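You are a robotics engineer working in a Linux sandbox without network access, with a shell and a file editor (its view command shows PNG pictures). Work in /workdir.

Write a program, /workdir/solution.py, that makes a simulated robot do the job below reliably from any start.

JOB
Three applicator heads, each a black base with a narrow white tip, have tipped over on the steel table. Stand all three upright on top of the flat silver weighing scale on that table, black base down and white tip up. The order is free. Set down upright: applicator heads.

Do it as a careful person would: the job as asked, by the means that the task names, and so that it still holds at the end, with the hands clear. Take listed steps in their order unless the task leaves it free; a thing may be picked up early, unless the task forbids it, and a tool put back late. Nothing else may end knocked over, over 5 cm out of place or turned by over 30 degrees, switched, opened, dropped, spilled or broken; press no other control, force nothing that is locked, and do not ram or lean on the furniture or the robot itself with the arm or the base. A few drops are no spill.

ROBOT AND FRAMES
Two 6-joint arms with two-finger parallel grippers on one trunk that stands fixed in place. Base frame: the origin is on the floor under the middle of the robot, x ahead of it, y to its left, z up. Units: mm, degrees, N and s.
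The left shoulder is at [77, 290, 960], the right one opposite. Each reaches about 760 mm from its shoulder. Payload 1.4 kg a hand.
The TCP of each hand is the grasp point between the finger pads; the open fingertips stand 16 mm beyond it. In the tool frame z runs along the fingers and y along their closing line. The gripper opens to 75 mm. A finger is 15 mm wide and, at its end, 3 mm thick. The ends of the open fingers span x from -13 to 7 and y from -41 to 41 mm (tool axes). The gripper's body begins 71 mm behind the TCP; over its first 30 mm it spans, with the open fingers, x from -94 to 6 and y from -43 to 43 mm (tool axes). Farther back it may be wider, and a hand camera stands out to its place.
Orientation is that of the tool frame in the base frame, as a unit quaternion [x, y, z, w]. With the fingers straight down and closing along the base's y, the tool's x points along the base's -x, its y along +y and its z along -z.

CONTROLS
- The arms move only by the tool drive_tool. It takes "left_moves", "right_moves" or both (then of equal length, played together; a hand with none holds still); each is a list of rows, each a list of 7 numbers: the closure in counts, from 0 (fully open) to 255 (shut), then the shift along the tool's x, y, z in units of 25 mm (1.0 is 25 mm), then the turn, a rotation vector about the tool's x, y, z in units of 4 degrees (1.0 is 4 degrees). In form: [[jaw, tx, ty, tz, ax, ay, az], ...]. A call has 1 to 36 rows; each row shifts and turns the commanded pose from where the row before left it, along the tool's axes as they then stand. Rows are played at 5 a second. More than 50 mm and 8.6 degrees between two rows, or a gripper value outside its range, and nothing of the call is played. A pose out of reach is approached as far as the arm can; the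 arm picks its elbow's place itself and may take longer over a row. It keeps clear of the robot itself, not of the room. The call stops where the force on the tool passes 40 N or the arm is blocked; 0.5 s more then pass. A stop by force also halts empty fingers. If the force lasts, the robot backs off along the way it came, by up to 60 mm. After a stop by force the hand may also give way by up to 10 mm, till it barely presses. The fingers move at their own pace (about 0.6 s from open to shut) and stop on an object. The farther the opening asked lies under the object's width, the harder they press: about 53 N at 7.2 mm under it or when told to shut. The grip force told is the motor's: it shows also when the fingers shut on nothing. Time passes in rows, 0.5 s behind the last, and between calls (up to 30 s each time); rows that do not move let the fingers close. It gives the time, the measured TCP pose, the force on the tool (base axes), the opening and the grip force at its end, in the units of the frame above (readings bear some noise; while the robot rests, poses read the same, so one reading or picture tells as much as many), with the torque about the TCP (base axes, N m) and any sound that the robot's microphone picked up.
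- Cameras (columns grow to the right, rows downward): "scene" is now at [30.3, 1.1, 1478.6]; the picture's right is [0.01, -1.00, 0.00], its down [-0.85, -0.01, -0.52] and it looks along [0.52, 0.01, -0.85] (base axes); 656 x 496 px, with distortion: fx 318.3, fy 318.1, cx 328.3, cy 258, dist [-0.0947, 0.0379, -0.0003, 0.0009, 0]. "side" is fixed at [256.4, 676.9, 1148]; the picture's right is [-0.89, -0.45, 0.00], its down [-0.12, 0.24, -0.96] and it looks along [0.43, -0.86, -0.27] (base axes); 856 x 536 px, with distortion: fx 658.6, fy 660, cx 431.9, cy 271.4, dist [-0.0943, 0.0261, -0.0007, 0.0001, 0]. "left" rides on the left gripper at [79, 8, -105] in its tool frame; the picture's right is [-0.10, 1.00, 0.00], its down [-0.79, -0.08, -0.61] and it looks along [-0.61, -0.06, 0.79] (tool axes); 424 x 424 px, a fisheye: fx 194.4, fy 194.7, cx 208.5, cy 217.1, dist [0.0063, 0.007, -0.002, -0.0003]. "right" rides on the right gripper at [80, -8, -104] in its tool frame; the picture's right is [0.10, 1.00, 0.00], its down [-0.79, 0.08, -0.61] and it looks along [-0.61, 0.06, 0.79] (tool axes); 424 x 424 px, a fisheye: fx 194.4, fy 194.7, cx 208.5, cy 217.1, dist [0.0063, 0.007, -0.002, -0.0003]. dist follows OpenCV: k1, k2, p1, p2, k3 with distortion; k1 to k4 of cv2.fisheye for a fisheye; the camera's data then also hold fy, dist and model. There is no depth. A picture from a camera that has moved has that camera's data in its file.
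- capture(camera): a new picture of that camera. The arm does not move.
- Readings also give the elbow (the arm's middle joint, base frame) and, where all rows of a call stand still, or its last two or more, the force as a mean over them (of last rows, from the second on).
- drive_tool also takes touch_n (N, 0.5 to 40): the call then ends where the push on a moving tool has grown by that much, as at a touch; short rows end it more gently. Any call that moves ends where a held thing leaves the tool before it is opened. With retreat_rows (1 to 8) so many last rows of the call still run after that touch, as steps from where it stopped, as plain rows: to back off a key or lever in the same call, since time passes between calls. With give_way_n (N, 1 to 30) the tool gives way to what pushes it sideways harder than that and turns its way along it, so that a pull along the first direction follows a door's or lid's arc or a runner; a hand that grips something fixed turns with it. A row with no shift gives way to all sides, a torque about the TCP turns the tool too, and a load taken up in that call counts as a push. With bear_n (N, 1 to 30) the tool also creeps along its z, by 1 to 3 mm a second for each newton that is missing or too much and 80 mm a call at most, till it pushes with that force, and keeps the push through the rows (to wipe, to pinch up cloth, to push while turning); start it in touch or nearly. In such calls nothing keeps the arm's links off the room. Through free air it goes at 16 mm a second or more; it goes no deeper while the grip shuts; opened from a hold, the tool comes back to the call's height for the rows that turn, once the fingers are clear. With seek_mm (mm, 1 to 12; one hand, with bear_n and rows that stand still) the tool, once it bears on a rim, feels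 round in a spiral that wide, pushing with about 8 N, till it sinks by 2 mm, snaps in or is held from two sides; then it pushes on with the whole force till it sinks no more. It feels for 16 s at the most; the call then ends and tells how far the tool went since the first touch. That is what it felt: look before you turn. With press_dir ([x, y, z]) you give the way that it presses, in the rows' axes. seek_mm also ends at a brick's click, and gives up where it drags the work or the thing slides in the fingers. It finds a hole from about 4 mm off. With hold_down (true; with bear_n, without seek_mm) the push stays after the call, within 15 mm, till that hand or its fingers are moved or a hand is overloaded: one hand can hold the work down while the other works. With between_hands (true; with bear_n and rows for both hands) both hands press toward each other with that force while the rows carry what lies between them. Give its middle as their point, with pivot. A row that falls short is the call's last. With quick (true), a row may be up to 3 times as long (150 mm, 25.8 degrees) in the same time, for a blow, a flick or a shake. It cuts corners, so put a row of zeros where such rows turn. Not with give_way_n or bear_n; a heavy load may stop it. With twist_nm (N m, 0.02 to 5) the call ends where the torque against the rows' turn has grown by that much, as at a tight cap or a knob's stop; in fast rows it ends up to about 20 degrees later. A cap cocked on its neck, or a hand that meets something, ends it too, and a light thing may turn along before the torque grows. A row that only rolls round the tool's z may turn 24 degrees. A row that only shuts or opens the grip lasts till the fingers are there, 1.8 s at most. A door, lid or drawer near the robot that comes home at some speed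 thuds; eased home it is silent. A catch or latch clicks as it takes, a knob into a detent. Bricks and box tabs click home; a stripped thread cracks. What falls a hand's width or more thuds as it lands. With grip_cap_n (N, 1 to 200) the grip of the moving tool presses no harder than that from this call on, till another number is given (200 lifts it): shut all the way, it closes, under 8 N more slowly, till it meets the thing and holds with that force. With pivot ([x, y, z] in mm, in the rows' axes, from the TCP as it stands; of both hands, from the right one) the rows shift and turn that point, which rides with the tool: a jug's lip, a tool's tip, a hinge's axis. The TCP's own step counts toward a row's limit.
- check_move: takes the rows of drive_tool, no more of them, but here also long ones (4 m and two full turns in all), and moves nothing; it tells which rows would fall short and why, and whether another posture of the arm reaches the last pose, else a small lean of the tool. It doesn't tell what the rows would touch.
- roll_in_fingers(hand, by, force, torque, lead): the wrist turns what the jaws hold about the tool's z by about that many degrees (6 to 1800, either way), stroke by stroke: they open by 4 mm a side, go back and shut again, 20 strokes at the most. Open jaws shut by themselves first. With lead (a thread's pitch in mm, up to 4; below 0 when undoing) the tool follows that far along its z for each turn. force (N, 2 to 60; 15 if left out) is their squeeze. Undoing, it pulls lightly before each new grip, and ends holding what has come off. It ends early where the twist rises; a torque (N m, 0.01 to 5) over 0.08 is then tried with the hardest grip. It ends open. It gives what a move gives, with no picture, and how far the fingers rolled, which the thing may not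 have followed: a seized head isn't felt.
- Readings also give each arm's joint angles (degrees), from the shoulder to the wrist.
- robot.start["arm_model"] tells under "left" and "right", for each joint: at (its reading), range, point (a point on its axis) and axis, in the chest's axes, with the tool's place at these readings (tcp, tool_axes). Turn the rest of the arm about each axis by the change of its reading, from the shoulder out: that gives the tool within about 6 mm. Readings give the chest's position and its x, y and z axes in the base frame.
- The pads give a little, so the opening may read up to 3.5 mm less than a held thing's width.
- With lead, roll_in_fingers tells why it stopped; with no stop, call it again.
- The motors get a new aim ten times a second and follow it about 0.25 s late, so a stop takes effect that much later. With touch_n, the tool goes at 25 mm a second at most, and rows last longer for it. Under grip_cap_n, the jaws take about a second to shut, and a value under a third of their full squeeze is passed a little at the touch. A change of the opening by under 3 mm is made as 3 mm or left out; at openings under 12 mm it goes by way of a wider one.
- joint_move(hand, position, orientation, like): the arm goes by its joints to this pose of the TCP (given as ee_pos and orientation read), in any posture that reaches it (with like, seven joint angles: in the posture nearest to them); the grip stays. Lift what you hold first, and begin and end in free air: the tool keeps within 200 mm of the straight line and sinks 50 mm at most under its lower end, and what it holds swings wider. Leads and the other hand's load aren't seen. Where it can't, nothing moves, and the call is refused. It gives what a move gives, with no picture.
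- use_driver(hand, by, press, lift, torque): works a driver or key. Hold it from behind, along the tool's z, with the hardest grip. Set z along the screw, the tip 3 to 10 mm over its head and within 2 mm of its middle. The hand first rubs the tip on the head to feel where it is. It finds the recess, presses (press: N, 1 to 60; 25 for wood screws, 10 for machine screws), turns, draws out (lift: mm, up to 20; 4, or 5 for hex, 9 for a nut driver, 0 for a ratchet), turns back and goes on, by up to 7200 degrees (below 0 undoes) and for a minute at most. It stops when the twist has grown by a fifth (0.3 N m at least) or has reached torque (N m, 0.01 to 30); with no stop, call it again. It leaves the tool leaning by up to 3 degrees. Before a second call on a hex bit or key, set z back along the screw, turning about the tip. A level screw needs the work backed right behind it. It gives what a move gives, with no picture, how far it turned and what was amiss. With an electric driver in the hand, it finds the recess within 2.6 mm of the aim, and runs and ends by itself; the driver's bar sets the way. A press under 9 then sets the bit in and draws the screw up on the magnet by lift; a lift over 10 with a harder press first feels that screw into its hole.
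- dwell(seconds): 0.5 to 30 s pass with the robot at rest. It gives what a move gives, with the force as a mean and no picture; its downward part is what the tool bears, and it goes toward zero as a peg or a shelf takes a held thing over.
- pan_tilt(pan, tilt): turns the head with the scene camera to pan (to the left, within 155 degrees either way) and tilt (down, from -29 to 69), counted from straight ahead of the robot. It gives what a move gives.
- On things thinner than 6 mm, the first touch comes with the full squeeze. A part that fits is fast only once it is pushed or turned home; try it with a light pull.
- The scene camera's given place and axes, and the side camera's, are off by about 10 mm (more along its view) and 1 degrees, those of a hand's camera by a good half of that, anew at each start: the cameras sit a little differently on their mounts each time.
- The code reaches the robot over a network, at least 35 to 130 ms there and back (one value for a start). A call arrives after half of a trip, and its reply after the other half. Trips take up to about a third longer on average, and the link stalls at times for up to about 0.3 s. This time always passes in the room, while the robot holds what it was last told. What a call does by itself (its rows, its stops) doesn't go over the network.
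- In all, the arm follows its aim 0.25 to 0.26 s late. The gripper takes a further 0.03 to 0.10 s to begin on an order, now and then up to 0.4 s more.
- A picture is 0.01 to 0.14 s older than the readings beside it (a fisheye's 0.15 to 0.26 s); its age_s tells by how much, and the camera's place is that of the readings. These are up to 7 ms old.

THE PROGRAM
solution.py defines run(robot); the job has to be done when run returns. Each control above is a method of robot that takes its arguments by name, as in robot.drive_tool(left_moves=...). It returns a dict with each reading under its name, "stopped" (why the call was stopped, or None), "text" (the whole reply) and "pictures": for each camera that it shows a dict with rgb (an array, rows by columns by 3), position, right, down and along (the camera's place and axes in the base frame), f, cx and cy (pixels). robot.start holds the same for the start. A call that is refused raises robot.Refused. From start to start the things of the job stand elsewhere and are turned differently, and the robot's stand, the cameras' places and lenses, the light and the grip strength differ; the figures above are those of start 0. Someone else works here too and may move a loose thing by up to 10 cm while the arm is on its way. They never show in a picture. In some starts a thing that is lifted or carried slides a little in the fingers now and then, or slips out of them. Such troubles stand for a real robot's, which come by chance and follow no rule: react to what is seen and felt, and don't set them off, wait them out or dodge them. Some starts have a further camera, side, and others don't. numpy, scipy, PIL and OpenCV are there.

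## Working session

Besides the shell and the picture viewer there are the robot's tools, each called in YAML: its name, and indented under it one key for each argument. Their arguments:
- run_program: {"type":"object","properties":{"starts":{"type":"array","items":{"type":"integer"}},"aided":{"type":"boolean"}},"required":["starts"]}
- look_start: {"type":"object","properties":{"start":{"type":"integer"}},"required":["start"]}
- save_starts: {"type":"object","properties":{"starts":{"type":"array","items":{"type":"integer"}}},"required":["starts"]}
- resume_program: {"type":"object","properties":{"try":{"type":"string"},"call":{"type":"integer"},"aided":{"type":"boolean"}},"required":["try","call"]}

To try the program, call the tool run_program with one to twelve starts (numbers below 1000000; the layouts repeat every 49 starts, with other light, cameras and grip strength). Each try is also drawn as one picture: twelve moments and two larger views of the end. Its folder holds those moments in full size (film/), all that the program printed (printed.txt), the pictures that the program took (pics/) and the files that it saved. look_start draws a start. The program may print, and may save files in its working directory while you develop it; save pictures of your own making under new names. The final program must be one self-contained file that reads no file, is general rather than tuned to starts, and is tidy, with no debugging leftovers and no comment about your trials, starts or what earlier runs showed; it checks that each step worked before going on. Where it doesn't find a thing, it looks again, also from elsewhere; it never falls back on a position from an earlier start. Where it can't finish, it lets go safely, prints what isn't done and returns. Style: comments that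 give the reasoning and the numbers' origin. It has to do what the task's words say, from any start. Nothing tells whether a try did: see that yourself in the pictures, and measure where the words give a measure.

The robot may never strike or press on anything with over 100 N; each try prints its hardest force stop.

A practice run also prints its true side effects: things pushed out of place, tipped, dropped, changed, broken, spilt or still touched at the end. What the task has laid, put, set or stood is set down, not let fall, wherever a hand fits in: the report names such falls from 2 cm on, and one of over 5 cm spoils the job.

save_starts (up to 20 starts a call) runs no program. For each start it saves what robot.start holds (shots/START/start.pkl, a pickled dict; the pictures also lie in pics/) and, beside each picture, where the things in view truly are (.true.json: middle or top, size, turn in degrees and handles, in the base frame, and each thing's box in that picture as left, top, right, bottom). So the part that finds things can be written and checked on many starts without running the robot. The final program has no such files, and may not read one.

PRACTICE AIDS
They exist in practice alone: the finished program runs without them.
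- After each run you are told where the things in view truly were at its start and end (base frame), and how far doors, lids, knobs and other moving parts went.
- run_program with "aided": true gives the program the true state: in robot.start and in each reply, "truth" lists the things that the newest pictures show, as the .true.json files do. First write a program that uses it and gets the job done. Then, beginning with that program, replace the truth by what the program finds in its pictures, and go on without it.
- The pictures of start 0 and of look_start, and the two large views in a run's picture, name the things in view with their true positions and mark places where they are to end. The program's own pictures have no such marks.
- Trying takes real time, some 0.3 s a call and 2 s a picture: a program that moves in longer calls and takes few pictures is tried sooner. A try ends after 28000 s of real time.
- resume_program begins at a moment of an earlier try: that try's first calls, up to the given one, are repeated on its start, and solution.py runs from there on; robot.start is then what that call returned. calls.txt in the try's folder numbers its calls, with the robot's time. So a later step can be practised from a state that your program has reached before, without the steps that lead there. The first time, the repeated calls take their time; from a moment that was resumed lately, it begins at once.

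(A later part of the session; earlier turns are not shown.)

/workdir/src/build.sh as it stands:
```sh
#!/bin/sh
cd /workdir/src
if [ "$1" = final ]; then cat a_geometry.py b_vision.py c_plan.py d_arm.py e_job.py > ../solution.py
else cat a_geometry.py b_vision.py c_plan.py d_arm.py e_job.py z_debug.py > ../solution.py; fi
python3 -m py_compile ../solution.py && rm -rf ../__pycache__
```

View /tmp/m.png

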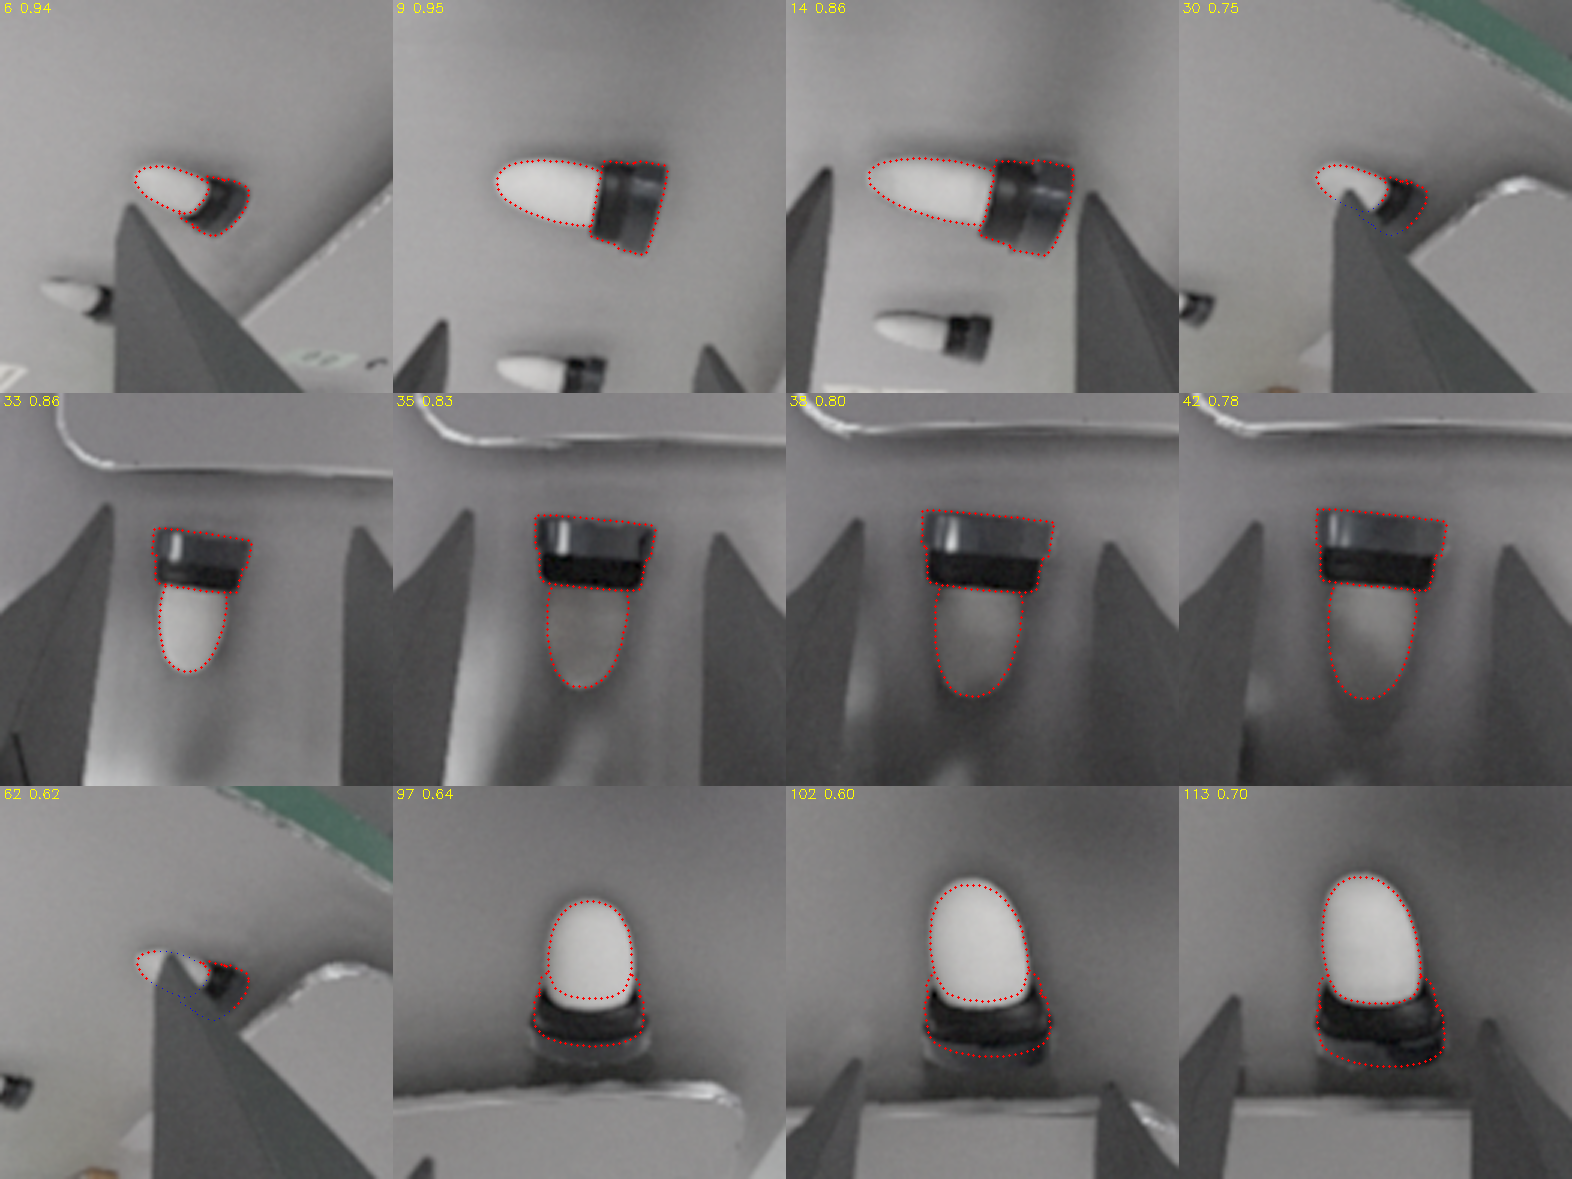

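```bash
cd /workdir; ls -la . src dev; cat build.sh; wc -l src/*; cat src/a_geometry.py
```

```text
.:
total 92
drwxr-xr-x  8 agent agent  4096 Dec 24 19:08 .
drwxr-xr-x 22 root  root   4096 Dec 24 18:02 ..
drwxr-xr-x  2 agent agent  4096 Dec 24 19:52 dev
drwxr-xr-x  2 agent agent  4096 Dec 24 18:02 pics
drwxr-xr-x  6 agent agent  4096 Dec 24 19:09 runs
drwxr-xr-x 52 agent agent  4096 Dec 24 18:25 shots
-rw-r--r--  1 agent agent 59562 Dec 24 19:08 solution.py
drwxr-xr-x  2 agent agent  4096 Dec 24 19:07 src
drwxr-xr-x  3 agent agent  4096 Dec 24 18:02 start0

dev:
total 80
drwxr-xr-x 2 agent agent 4096 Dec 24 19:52 .
drwxr-xr-x 8 agent agent 4096 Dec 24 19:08 ..
-rw-r--r-- 1 agent agent 1574 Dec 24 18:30 e1.py
-rw-r--r-- 1 agent agent 2145 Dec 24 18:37 e2.py
-rw-r--r-- 1 agent agent 1273 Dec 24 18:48 e3.py
-rw-r--r-- 1 agent agent 5121 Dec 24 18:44 finger.pkl
-rw-r--r-- 1 agent agent 2730 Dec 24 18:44 fitfinger.py
-rw-r--r-- 1 agent agent 3884 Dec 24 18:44 fithead.py
-rw-r--r-- 1 agent agent 3543 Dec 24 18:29 kin.py
-rw-r--r-- 1 agent agent  791 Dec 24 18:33 mont.py
-rw-r--r-- 1 agent agent 2545 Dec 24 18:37 mot.py
-rw-r--r-- 1 agent agent 2842 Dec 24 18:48 mot2.py
-rw-r--r-- 1 agent agent 1605 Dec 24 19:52 show.py
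-rw-r--r-- 1 agent agent  531 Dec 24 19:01 t2.py
-rw-r--r-- 1 agent agent  451 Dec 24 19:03 t3.py
-rw-r--r-- 1 agent agent  551 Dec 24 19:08 t4.py
-rw-r--r-- 1 agent agent 1945 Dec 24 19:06 t_plan.py
-rw-r--r-- 1 agent agent  894 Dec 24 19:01 t_scene.py
-rw-r--r-- 1 agent agent 1716 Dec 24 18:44 vis0.py

src:
total 80
drwxr-xr-x 2 agent agent  4096 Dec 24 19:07 .
drwxr-xr-x 8 agent agent  4096 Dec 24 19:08 ..
-rw-r--r-- 1 agent agent  9233 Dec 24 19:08 a_geometry.py
-rw-r--r-- 1 agent agent 16979 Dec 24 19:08 b_vision.py
-rwxr-xr-x 1 agent agent   284 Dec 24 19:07 build.sh
-rw-r--r-- 1 agent agent 12118 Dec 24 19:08 c_plan.py
-rw-r--r-- 1 agent agent  6371 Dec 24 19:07 d_arm.py
-rw-r--r-- 1 agent agent 11496 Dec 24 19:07 e_job.py
-rw-r--r-- 1 agent agent  3365 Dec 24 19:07 z_debug.py
  229 src/a_geometry.py
  340 src/b_vision.py
    5 src/build.sh
  217 src/c_plan.py
  136 src/d_arm.py
  253 src/e_job.py
   57 src/z_debug.py
 1237 total
"""Stand three tipped-over applicator heads upright on the weighing scale.

A head is stood up in one grip: the fingers take its black base across the
width while the hand leans over the white tip, and set it down with the hand
leaning the other way. The arm can take that grip only near the table's front,
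so a head that lies badly is first fetched there, and one that lies too far off
to be pinched is first drawn nearer under a fingertip.

Each round surveys the table with the scene camera, measures one head with a
hand camera and makes one of these three moves. Slips, falls and things moved
by someone else therefore show in the next survey and are simply dealt with.

Units are mm and degrees, in the base frame unless said otherwise.
"""
import copy
from dataclasses import dataclass, replace

import cv2
import numpy as np
from scipy.ndimage import map_coordinates
from scipy.spatial.transform import Rotation

HEADS = 3
TABLE = 800.0                           # height of the table's top
SCALE_TOP = TABLE + 18.0
SCALE_HALF = np.array([110.0, 85.0])    # half the platter's length and width
BUTTON = np.array([85.0, 55.0])         # tare button, from the platter's middle
BACK_ROW = 335.0                        # from the front edge; the tall things stand behind this
UP = np.array([0.0, 0.0, 1.0])
SIDE = {"left": 1, "right": -1}


class Setback(Exception):
    """A move did not work out; the next round looks afresh."""


# ------------------------------------------------------------------ geometry

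def rot(vector):
    return Rotation.from_rotvec(np.radians(vector)).as_matrix()


def rotvec(R):
    return np.degrees(Rotation.from_matrix(R).as_rotvec())


def about(axis, angle):
    """Turns about x, y or z (axis 0, 1, 2), for an array of angles of any shape."""
    a = np.radians(angle)
    i, j = (axis + 1) % 3, (axis + 2) % 3
    R = np.zeros(np.shape(a) + (3, 3))
    R[..., axis, axis] = 1
    R[..., i, i] = R[..., j, j] = np.cos(a)
    R[..., j, i], R[..., i, j] = np.sin(a), -np.sin(a)
    return R


def level(azimuth):
    """Level unit vector towards an azimuth."""
    return about(2, azimuth)[..., 0]


def dot(a, b):
    return (a * b).sum(-1)


def norm(v):
    return np.linalg.norm(v, axis=-1)


def wrap(angle):
    return (angle + 180) % 360 - 180


def grid(*axes):
    """All combinations of the given values, one flat array per argument."""
    return [g.ravel() for g in np.meshgrid(*axes, indexing="ij")]


def tool(azimuth, tilt, roll=0.0):
    """Hand orientation: fingers down, then tipped towards the azimuth by tilt.

    Without roll the closing line is level. A positive tilt lowers the camera's
    side of the hand, a negative one the side of the fingers' fins.
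    """
    return about(2, azimuth) @ about(1, 180 - np.asarray(tilt, float)) @ about(2, roll)


# ---------------------------------------------------------------- kinematics
# Lengths and joint ranges are those of robot.start["arm_model"]: a turret, three
# parallel joints (shoulder, elbow, wrist pitch), wrist yaw and roll.

TURRET = {hand: np.array([60.0, 300.0 * s, 960.0]) for hand, s in SIDE.items()}
SHOULDER_OUT, UPPER_ARM, FOREARM, WRIST, HAND, TCP_ASIDE = 20.0, 264.0, 252.3, 74.0, 166.1, 44.6
ELBOW_STRAIGHT = 13.76
JOINT_MIN = np.array([-148.0, -88, 2, -88, 2, -118])
JOINT_MAX = np.array([173.0, 118, 175, 88, 178, 118])
MAX_SPAN = 511.0    # shoulder to wrist; in the last 5 mm the elbow moves erratically


def inverse(hand, p, R):
    """Joint angles for poses of the TCP, and the span that they ask of the arm."""
    s, x, z = SIDE[hand], R[..., 0], R[..., 2]
    wrist = p - HAND * z - TCP_ASIDE * x - TURRET[hand]
    turret = np.degrees(np.arctan2(wrist[..., 1], wrist[..., 0]))
    out, across = level(turret), level(turret + 90)
    link = z - dot(z, across)[..., None] * across
    link = link / norm(link)[..., None]
    r, h = dot(wrist - WRIST * link, out) - SHOULDER_OUT, (wrist - WRIST * link)[..., 2]
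    span = np.hypot(r, h)
    bend = np.arccos((np.minimum(span, MAX_SPAN) ** 2 - UPPER_ARM ** 2 - FOREARM ** 2)
                     / (2 * UPPER_ARM * FOREARM))
    shoulder = np.degrees(np.arctan2(r, h) - np.arctan2(FOREARM * np.sin(bend),
                                                        UPPER_ARM + FOREARM * np.cos(bend)))
    elbow = np.degrees(bend) + ELBOW_STRAIGHT
    pitch = np.degrees(np.arctan2(dot(link, out), link[..., 2])) % 360 - shoulder - elbow
    yaw = 90 + s * np.degrees(np.arcsin(np.clip(dot(z, across), -1, 1)))
    x0 = np.cross(across, link)
    roll = np.degrees(np.arctan2(dot(np.cross(x0, x), z), dot(x0, x)))
    return np.stack([-s * turret, shoulder, elbow, pitch, yaw, -s * roll], -1), span


def forward(hand, q):
    """Poses of the TCP for joint angles."""
    s = SIDE[hand]
    turret = about(2, -s * q[..., 0])
    upper = turret @ about(1, q[..., 1])
    fore = upper @ about(1, q[..., 2] - ELBOW_STRAIGHT)
    link = fore @ about(1, q[..., 3] + ELBOW_STRAIGHT)
    R = link @ about(0, s * (90 - q[..., 4])) @ about(2, -s * q[..., 5])
    p = (TURRET[hand] + SHOULDER_OUT * turret[..., 0] + UPPER_ARM * upper[..., 2]
         + FOREARM * fore[..., 2] + WRIST * link[..., 2] + HAND * R[..., 2] + TCP_ASIDE * R[..., 0])
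    return p, R


def bearing(hand, xy):
    """Azimuth in which an arm reaches out to a place."""
    d = np.asarray(xy)[..., :2] - TURRET[hand][:2]
    return np.degrees(np.arctan2(d[..., 1], d[..., 0]))


# -------------------------------------------------------------------- shapes

# A finger's outline in tool axes, measured in hand-camera pictures. Its straight
# edge runs along x = 7, on the camera's side; its fin widens to the other side.
FINGER_Z = np.array([-56.0, -48, -40, -30, -20, -10, 0, 8, 14, 16])
FINGER_THICK = np.array([23.2, 22.3, 18.95, 14.85, 10.65, 6.8, 5.1, 3.7, 2.7, 0.9])
FIN_Z = np.array([16.0, 13, 5, -5, -15, -25, -33])
FIN_X = np.array([-4.6, -7.5, -14.8, -21.9, -28.3, -34.9, -40.1])
TIP_STRAIGHT = np.array([7.0, 0.0, 16.0])   # the two corners of a pad's end
TIP_FIN = np.array([-4.6, 0.0, 16.0])


def finger_outline(side, opening):
    """Outer edge from root to tip, the pad's end, then back along the fin."""
    line = np.array([(7, y, z) for y, z in zip(FINGER_THICK, FINGER_Z)] + [(6.5, 0, 16)]
                    + [(x, 0, z) for x, z in zip(FIN_X, FIN_Z)], float)
    line[:, 1] = side * (line[:, 1] + opening / 2)
    return line


def hand_points(opening):
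    """Points on the fingers, body, camera and wrist, for clearance checks."""
    fin_x = np.interp(-FINGER_Z, np.r_[-FIN_Z, 56], np.r_[FIN_X, -94])
    thick = np.maximum(FINGER_THICK, 3)
    parts = [np.c_[7 + f * (fin_x - 7), side * (opening / 2 + g * thick), FINGER_Z]
             for side in (1, -1) for f in (0, 0.5, 1) for g in (0, 1)]
    parts.append(np.c_[tuple(grid(np.linspace(-94, 6, 5), np.linspace(-43, 43, 5), [-71, -101]))])
    parts.append([(x, y, z) for y in (-18, 0, 18) for x, z in
                  ((87, -99), (101, -117), (75, -108), (55, -125), (30, -125))])
    angle, z = grid(np.arange(0, 360, 45), np.arange(-125, -230, -25))
    parts.append(38 * level(angle) + np.outer(z, UP) - [TCP_ASIDE, 0, 0])
    return np.vstack(parts)


def ovals(*sections):
    t = np.linspace(0, 2 * np.pi, 32, endpoint=False)
    c, s = (np.sign(v) * np.abs(v) ** 0.95 for v in (np.cos(t), np.sin(t)))
    return np.vstack([np.c_[w * c, d * s, np.full(len(t), a)] for a, w, d in sections])


# A head as three convex parts, fitted to close-up pictures. Each section is
# (distance from the base's face, half width, half thickness).
RING = ovals((0, 15.3, 8.85), (8, 14.85, 9.1))
NECK = ovals((8, 13.7, 8.4), (16.2, 12.9, 7.1))
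WHITE_TIP = ovals((16.2, 9.3, 5.25), (21, 10.4, 5.3), (26, 10.25, 5.5), (31, 9.7, 5),
                  (36, 8.6, 4.1), (40, 6.8, 3), (42.5, 4.7, 1.9), (43.7, 2.5, 1.1))
HEAD_POINTS = np.vstack([RING, NECK, WHITE_TIP])
HEAD_LENGTH, HEAD_WIDTH = 43.7, 30.6
LYING_TILT = 99.0       # it rests on ring and tip, so its axis dips by 9 degrees


@dataclass
class Head:
    """A head at rest. Lying, its tip points to the heading; standing, a flat side does."""
    spot: np.ndarray    # the point of the table or scale below its middle
    heading: float
    standing: bool = False

    def place(self, points):
        """Points of the head's own frame in the base frame."""
        if not self.standing:
            points = (points - [0, 0, 22]) @ about(0, LYING_TILT).T + 6.8 * UP
        return points @ about(2, self.heading + 90).T + self.spot

    def shifted(self, shift):
        return replace(self, spot=self.spot + shift)


@dataclass
class Scale:
    middle: np.ndarray  # of the platter's top
    heading: float      # of its length, towards the display

    def local(self, points):
        return ((points - self.middle) @ about(2, self.heading))[..., :2]

    def place(self, xy):
        xy = np.asarray(xy, float)
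        return self.middle + xy @ about(2, self.heading)[:, :2].T

    def inset(self, points):
        """How far inside the platter's edge points lie; negative outside."""
        return (SCALE_HALF - np.abs(self.local(points))).min(-1)

    def corners(self):
        return self.place(SCALE_HALF * [(1, 1), (1, -1), (-1, -1), (-1, 1)])

cat: build.sh: No such file or directory
```

```bash
cd /workdir; cat src/b_vision.py
```

```text
# -------------------------------------------------------------------- vision

class View:
    """A picture with its camera's lens and pose."""

    def __init__(self, picture):
        self.p = np.array(picture["position"], float)
        u, _, v = np.linalg.svd(np.c_[picture["right"], picture["down"], picture["along"]])
        self.R = u @ v
        self.f = np.array([picture["f"], picture["fy"]])
        self.c = np.array([picture["cx"], picture["cy"]])
        self.k = picture["dist"]
        self.fisheye = picture["model"] == "fisheye"
        self.rgb = np.ascontiguousarray(picture["rgb"])
        self.grey = cv2.GaussianBlur(self.rgb.astype(np.float32).mean(2), (0, 0), 0.7)
        self.hidden = np.zeros(self.grey.shape, np.uint8)

    def moved(self, R, shift):
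        """The same picture with the camera turned by R about the origin, then shifted."""
        view = copy.copy(self)
        view.p, view.R = R @ self.p + shift, R @ self.R
        return view

    def project(self, points):
        X, k = (points - self.p) @ self.R, self.k
        if self.fisheye:
            r = norm(X[..., :2]) + 1e-9
            t = np.arctan2(r, X[..., 2])
            gain = t * np.polyval([k[3], k[2], k[1], k[0], 1], t * t) / r
            return X[..., :2] * gain[..., None] * self.f + self.c
        x, y = X[..., 0] / X[..., 2], X[..., 1] / X[..., 2]
        r2 = x * x + y * y
        gain = np.polyval([k[4], k[1], k[0], 1], r2)
        return np.stack([x * gain + 2 * k[2] * x * y + k[3] * (r2 + 2 * x * x),
                         y * gain + 2 * k[3] * x * y + k[2] * (r2 + 2 * y * y)], -1) * self.f + self.c

    def sample(self, uv):
        return map_coordinates(self.grey, [uv[..., 1], uv[..., 0]], order=1, mode="nearest")

    def visible(self, uv):
        return map_coordinates(self.hidden, [uv[..., 1], uv[..., 0]], order=0, cval=1) == 0

    def hide_hand(self, opening):
        """Mask the fingers and the gripper's body; the view must be in tool axes."""
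        root = [(x, y, -58) for x in (7, -94) for y in (0, 23)]
        shapes = [np.vstack([finger_outline(side, opening),
                             (np.array(root) + [0, opening / 2, 0]) * [1, side, 1]]) for side in (1, -1)]
        shapes.append(np.c_[tuple(grid([6, -94], [-43, 0, 43], [-58, -150]))])
        for shape in shapes:
            hull = cv2.convexHull(np.round(self.project(shape)).astype(np.int32))
            cv2.fillConvexPoly(self.hidden, hull, 1)
        self.hidden = cv2.dilate(self.hidden, np.ones((5, 5), np.uint8))

    def contrast(self, uv, step):
        """Relative rise in brightness across points, from -step to +step."""
        after, before = self.sample(uv + step), self.sample(uv - step)
        return (after - before) / (after + before + 30)     # 30 keeps noise down in the dark

    def edges(self, uv, normal, polarity, reach):
        """Offset and contrast of the nearest strong edge along each normal.

        Polarity is 1 for brighter outside, -1 for darker and 0 for either.
        """
        s = np.arange(-reach, reach + 0.01, 0.25)
        at = uv[:, None] + s[:, None] * normal[:, None]
        after, before = self.sample(at + normal[:, None]), self.sample(at - normal[:, None])
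        rise = np.where(polarity[:, None] == 0, np.abs(after - before), (after - before) * polarity[:, None])
        best = np.argmax(rise * np.exp(-0.5 * (s / reach) ** 2), 1)
        near = np.abs(s - s[best][:, None]) <= 1.3
        peak = (rise * near).max(1)
        weight = (np.maximum(rise - 0.6 * peak[:, None], 0) + 1e-9) * near
        strength = peak / ((after + before)[np.arange(len(uv)), best] + 30)
        return (weight * s).sum(1) / weight.sum(1), strength * self.visible(uv)


def fit_edges(view, x, sigma, outline, pixels, reaches):
    """Gauss-Newton fit of parameters x, with a prior of zero +- sigma, to a picture's edges.

    outline(x) gives model points, normals and polarities; pixels(x, points) projects them.
    """
    for reach in reaches:
        points, normal, polarity = outline(x)
        uv = pixels(x, points)
        offset, strength = view.edges(uv, normal, polarity, reach)
        # Faint and far-off edges count less; a clear one is good to about 0.6 px.
        weight = np.clip(strength / 0.12, 0, 1) / np.hypot(1, 3 * offset / reach) / 0.6
        J = np.stack([dot(pixels(x + 0.01 * e, points) - uv, normal) / 0.01 * weight
                      for e in np.eye(len(x))], 1)
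        x = x + np.linalg.solve(J.T @ J + np.diag(sigma ** -2.0), J.T @ (offset * weight) - x / sigma ** 2)
    return x


def calibrate_mount(view, opening):
    """A hand camera's true pose in tool axes, from the outline of its own fingers.

    The given pose is off by some 5 mm an axis, more than a grip on a head allows.
    """
    points, tangents = [], []
    for side in (1, -1):
        line = finger_outline(side, opening)
        for a, b in zip(line, line[1:]):
            for f in np.linspace(0.15, 0.85, int(min(4, norm(b - a) / 1.5))):
                points.append(a + f * (b - a))
                tangents.append(side * (b - a) / norm(b - a))
    points, tangents = np.array(points), np.array(tangents)
    along = view.project(points + 0.1 * tangents) - view.project(points)
    normal = np.c_[-along[:, 1], along[:, 0]] / norm(along)[:, None]

    def mounted(x):
        return view.moved(rot(x[3:]), view.p - rot(x[3:]) @ view.p + x[:3])

    shifts = np.c_[tuple(grid(*[np.arange(-18, 18.1, 1.5)] * 3))]
    score = np.clip(view.contrast(view.project(points - shifts[:, None]), 2 * normal), -0.15, 0.15)
    x = fit_edges(view, np.r_[shifts[score.mean(1).argmax()], 0, 0, 0], np.array([6, 6, 6, 0.5, 0.5, 0.5]),
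                  lambda x: (points, normal, np.ones(len(points))),
                  lambda x, P: mounted(x).project(P), (4, 3, 2.5, 2, 2))
    return mounted(x)


def head_outline(view, head, spacing):
    """Points of a head's visible outline (own frame), with image normals and polarities."""
    hulls = []
    for part in (RING, NECK, WHITE_TIP):
        uv = view.project(head.place(part))
        order = cv2.convexHull(uv.astype(np.float32), returnPoints=False)[:, 0]
        side = np.roll(uv[order], -1, 0) - uv[order]
        length = norm(side) + 1e-9
        hulls.append((part[order], uv[order], side, length, np.c_[side[:, 1], -side[:, 0]] / length[:, None]))
    shoulder, beyond = head.place(np.array([[0, 0, 16.2], [0, 0, 17.2]]))
    tip_in_front = dot(view.p - shoulder, beyond - shoulder) > 0
    outline = []
    for k, (points, uv, side, length, normal) in enumerate(hulls):
        ends = np.cumsum(length)
        s = np.arange(spacing / 2, ends[-1], spacing)
        i = np.searchsorted(ends, s)
        f = (1 - (ends[i] - s) / length[i])[:, None]
        outside = uv[i] + f * side[i] + 0.5 * spacing * normal[i]
        in_ring, in_neck, in_tip = (dot(outside[:, None] - h[1], h[4]).max(1) < 0 for h in hulls)
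        if k < 2:
            # Black is darker than all else, also than the tip where that comes out behind it.
            keep, polarity = ~(in_ring | in_neck | in_tip & tip_in_front), np.ones(len(s))
        else:
            # In the hand's shadow the tip can be darker than the table, but never than the base.
            on_black = in_ring | in_neck
            keep, polarity = ~on_black | tip_in_front, -1.0 * (on_black | (not view.fisheye))
        at = points[i] + f * (np.roll(points, -1, 0) - points)[i]
        outline.append((at[keep], normal[i][keep], polarity[keep]))
    return [np.concatenate(column) for column in zip(*outline)]


def likeness(view, uv, normal, polarity, step):
    """How well an outline lies on edges of the right kind: 1 at best, 0 on a blank."""
    rise = view.contrast(uv, step * normal)
    seen = view.visible(uv)
    black = polarity > 0
    # Even a sharp edge between white tip and steel has under half the base's contrast.
    value = np.where(polarity == 0, np.abs(rise), rise * polarity) / np.where(black, 0.3, 0.12)
    value = np.clip(value, -1, 1) * seen
    # A part that is more than 40 % hidden can't earn its full share.
    return sum(share * value[..., part].sum(-1) / np.maximum(seen[..., part].sum(-1), 0.6 * part.sum() + 1e-9)
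               for share, part in ((0.6, black), (0.4, ~black)))


def match_head(view, guess, radius, turn, pivot=None, tilt_sigma=0.01):
    """Best fit of the head model within radius and +- turn of a guess.

    A hand camera's tilt about the pivot is fitted too: the head is known to rest
    level. Returns the likeness, the head and the correction of the camera's tilt.
    """
    free_height = pivot is not None
    pivot = pivot if free_height else view.p
    px_per_mm = view.f[0] / norm(guess.spot - view.p)
    step = max(1.3, 2.8 * px_per_mm)
    span = np.arange(-radius, radius + 0.1, 3.0)
    shifts = np.c_[tuple(grid(span, span, [-7.0, 0.0, 7.0] if free_height else [0.0]))]
    shifts = shifts[norm(shifts[:, :2]) <= radius + 1]
    starts = []
    for turned in np.arange(-turn, turn + 0.1, 15.0):
        head = replace(guess, heading=guess.heading + turned)
        points, normal, polarity = head_outline(view, head, max(1.0, 3 * px_per_mm))
        score = likeness(view, view.project(head.place(points) + shifts[:, None]), normal, polarity, step)
        starts.append((score.max(), np.r_[shifts[score.argmax()], turned, 0, 0]))

    def posed(x):
        R = rot([x[4], x[5], 0])
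        return view.moved(R, pivot - R @ pivot), Head(guess.spot + x[:3], guess.heading + x[3], guess.standing)

    def outline(x):
        return head_outline(*posed(x), max(0.7, 1.3 * px_per_mm))

    def pixels(x, points):
        camera, head = posed(x)
        return camera.project(head.place(points))

    sigma = np.array([50, 50, 12 if free_height else 0.01, 200, tilt_sigma, tilt_sigma])
    reaches = (5, 4, 3, 3, 2, 2, 2) if view.fisheye else (2, 1.5, 1.5, 1.5)
    fits = []
    for _, x in sorted(starts, key=lambda start: -start[0])[:3]:
        x = fit_edges(view, x, sigma, outline, pixels, reaches)
        points, normal, polarity = outline(x)
        fits.append((likeness(view, pixels(x, points), normal, polarity, 1.3), posed(x)[1], rot([x[4], x[5], 0])))
    return max(fits, key=lambda fit: fit[0])


# The table as seen from above: rows run along x and columns along y.
CELL = 2.0
MAP_X, MAP_Y = np.arange(340, 960, CELL), np.arange(-520, 560, CELL)
MAP_POINTS = np.stack(np.meshgrid(MAP_X, MAP_Y, [0.0], indexing="ij"), -1)[:, :, 0]


def cells(points):
    """Map cells of points, as (column, row)."""
    return np.round((points[..., 1::-1] - [MAP_Y[0], MAP_X[0]]) / CELL).astype(np.int32)


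def disc(radius):
    return cv2.getStructuringElement(cv2.MORPH_ELLIPSE, (2 * int(radius / CELL) + 1,) * 2)


def top_view(view, height):
    """Log brightness of a level plane, so that differences don't depend on the light."""
    return np.log(view.sample(view.project(MAP_POINTS + height * UP)) + 10)


def greenness(view, height):
    uv = view.project(MAP_POINTS + height * UP).astype(np.float32)
    red, green, blue = cv2.split(np.log(cv2.remap(view.rgb, uv, None, cv2.INTER_LINEAR) + np.float32(10)))
    return cv2.blur(green - (red + blue) / 2, (3, 3))


def find_scale(view, near=None):
    """Best place of the platter in a scene picture, anywhere or by a known pose; returns (score, scale).

    The platter hardly differs from the steel, so four cues are summed: a rim that is
    brighter than the shade round it, a blank middle, the green display and the dark button.
    """
    top = top_view(view, SCALE_TOP)
    green = greenness(view, SCALE_TOP)
    green = np.clip((green - cv2.blur(green, (41, 41))) / 0.04, -1, 1)
    steel = np.percentile(top[(MAP_X > 560) & (MAP_X < 820)][:, np.abs(MAP_Y) < 300], 70)
    blank = np.float32(np.abs(top - steel) < 0.4)
    spot = cv2.blur(cv2.morphologyEx(top, cv2.MORPH_BLACKHAT, disc(14)), (7, 7))
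    layers = np.dstack([top, blank, green, np.clip(spot / 0.3, 0, 1)])
    centre, size = (near.middle, 160) if near else (np.array([660.0, 30.0, SCALE_TOP]), 380)
    length, width = np.round(SCALE_HALF / CELL).astype(int)

    def at(image, along, across):
        return np.roll(image, (-round(along), -round(across)), (0, 1))

    def search(heading):
        axes = about(2, heading)[:2, :2]
        corner = (centre[:2] - [MAP_X[0], MAP_Y[0]]) / CELL - axes @ [size / 2, size / 2]
        top, blank, green, spot = cv2.split(cv2.warpAffine(
            layers, np.c_[axes[::-1, ::-1], corner[::-1]], (size, size),
            flags=cv2.INTER_LINEAR | cv2.WARP_INVERSE_MAP, borderMode=cv2.BORDER_REPLICATE))
        rim = 0
        for turn, half, side in ((np.asarray, length, width), (np.transpose, width, length)):
            smooth, clear = cv2.blur(turn(top), (11, 1)), turn(blank)
            step = np.tanh((at(smooth, -2, 0) - at(smooth, 2, 0)) / 0.06)
            for s in (1, -1):       # each side without its round corners
                line = cv2.blur(s * step * at(clear, -3 * s, 0), (2 * side - 17, 1))
                rim = rim + turn(at(line, s * half, 0)) / 4
        score = (0.55 * rim + 0.15 * cv2.blur(blank, (2 * width - 5, 2 * length - 5))
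                 + 0.15 * at(cv2.blur(green, (23, 9)), BUTTON[0] / CELL, 0) + 0.15 * at(spot, *BUTTON / CELL))
        border = size // 2 - 3 if near else length
        score = score[border:size - border + 1, border:size - border + 1]
        cell = np.array(np.unravel_index(score.argmax(), score.shape)) + border - size / 2
        return score.max(), Scale(centre + np.r_[axes @ cell * CELL, 0], heading)

    def best(headings):
        return max(map(search, headings), key=lambda found: found[0])

    return best((near or best(np.arange(0, 360, 4.0))[1]).heading + np.arange(-3, 3.1))


def find_front_edge(view):
    """x of the table's front edge, where the green of the floor, mirrored in its apron, ends."""
    green = np.median(greenness(view, TABLE)[:, np.abs(MAP_Y) < 400], axis=1)
    green = (green - np.median(green[(MAP_X > 640) & (MAP_X < 800)])) * (MAP_X < 640)
    return MAP_X[np.flatnonzero(green > 0.4 * green.max())[-1]] + 3 * CELL    # the edge is rounded


def identify_head(view, spot, radius, pivot=None, tilt_sigma=0.01):
    """The better of a lying and a standing head near a spot, as match_head gives it."""
    return max((match_head(view, Head(spot, 0.0, standing), radius, 90 if standing else 180, pivot, tilt_sigma)
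                for standing in (False, True)), key=lambda fit: fit[0])


def find_heads(view, scale, edge):
    """Fit the model at each small dark patch on the table; the best fits come first."""
    dark = cv2.morphologyEx(top_view(view, TABLE + 10), cv2.MORPH_BLACKHAT, disc(22))
    dark = cv2.GaussianBlur(dark, (0, 0), 2) * ((MAP_X > edge - 30) & (MAP_X < 880))[:, None]
    peaks = np.argwhere((dark == cv2.dilate(dark, disc(12))) & (dark > 0.4))
    fits = []
    for i, j in sorted(peaks, key=lambda ij: -dark[tuple(ij)])[:20]:
        ray = MAP_POINTS[i, j] + (TABLE + 10) * UP - view.p
        on_scale, on_table = (view.p + ray * (floor + 10 - view.p[2]) / ray[2] - 10 * UP
                              for floor in (SCALE_TOP, TABLE))
        fits.append(identify_head(view, on_scale if scale.inset(on_scale) > 0 else on_table, 21))
    heads = []
    for score, head, _ in sorted(fits, key=lambda fit: -fit[0]):
        # Heads score over 0.8 here, the button and dark corners under 0.65.
        if score > 0.7 and all(norm(head.spot - other.spot) > 25 for other in heads):
            heads.append(head)
    return heads[:HEADS]


def footprint(points):
    """Map mask of the convex hull of points."""
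    mask = np.zeros(MAP_POINTS.shape[:2], np.uint8)
    return cv2.fillConvexPoly(mask, cv2.convexHull(cells(points)), 1)


def find_clutter(view, scale, edge, heads):
    """Map mask of whatever else lies on the table: bare steel has no edges."""
    top = cv2.GaussianBlur(top_view(view, TABLE + 7), (0, 0), 1.2)
    busy = (np.hypot(*np.gradient(top)) > 0.03) & (np.abs(MAP_Y) < 450)
    busy[(MAP_X < edge + 16) | (MAP_X > edge + BACK_ROW)] = False
    for points in [scale.corners()] + [head.place(HEAD_POINTS) for head in heads]:
        smear = view.p + (points - view.p) * (TABLE + 7 - view.p[2]) / (points[:, 2:] - view.p[2])
        busy &= cv2.dilate(footprint(np.vstack([points, smear])), disc(22)) == 0
    clutter = np.zeros(busy.shape, np.uint8)
    for patch in cv2.findContours(busy.astype(np.uint8), cv2.RETR_EXTERNAL, cv2.CHAIN_APPROX_SIMPLE)[0]:
        if cv2.contourArea(patch) > 40:
            cv2.fillConvexPoly(clutter, cv2.convexHull(patch), 1)
    return clutter > 0


@dataclass
class Survey:
    """The table as the scene camera sees it, which is 10 to 35 mm off as a whole."""
    scale: Scale
    edge: float
    clutter: np.ndarray
    heads: list

    def is_done(self, head):
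        return head.standing and self.scale.inset(head.spot) > 18     # the whole base is on the platter
```

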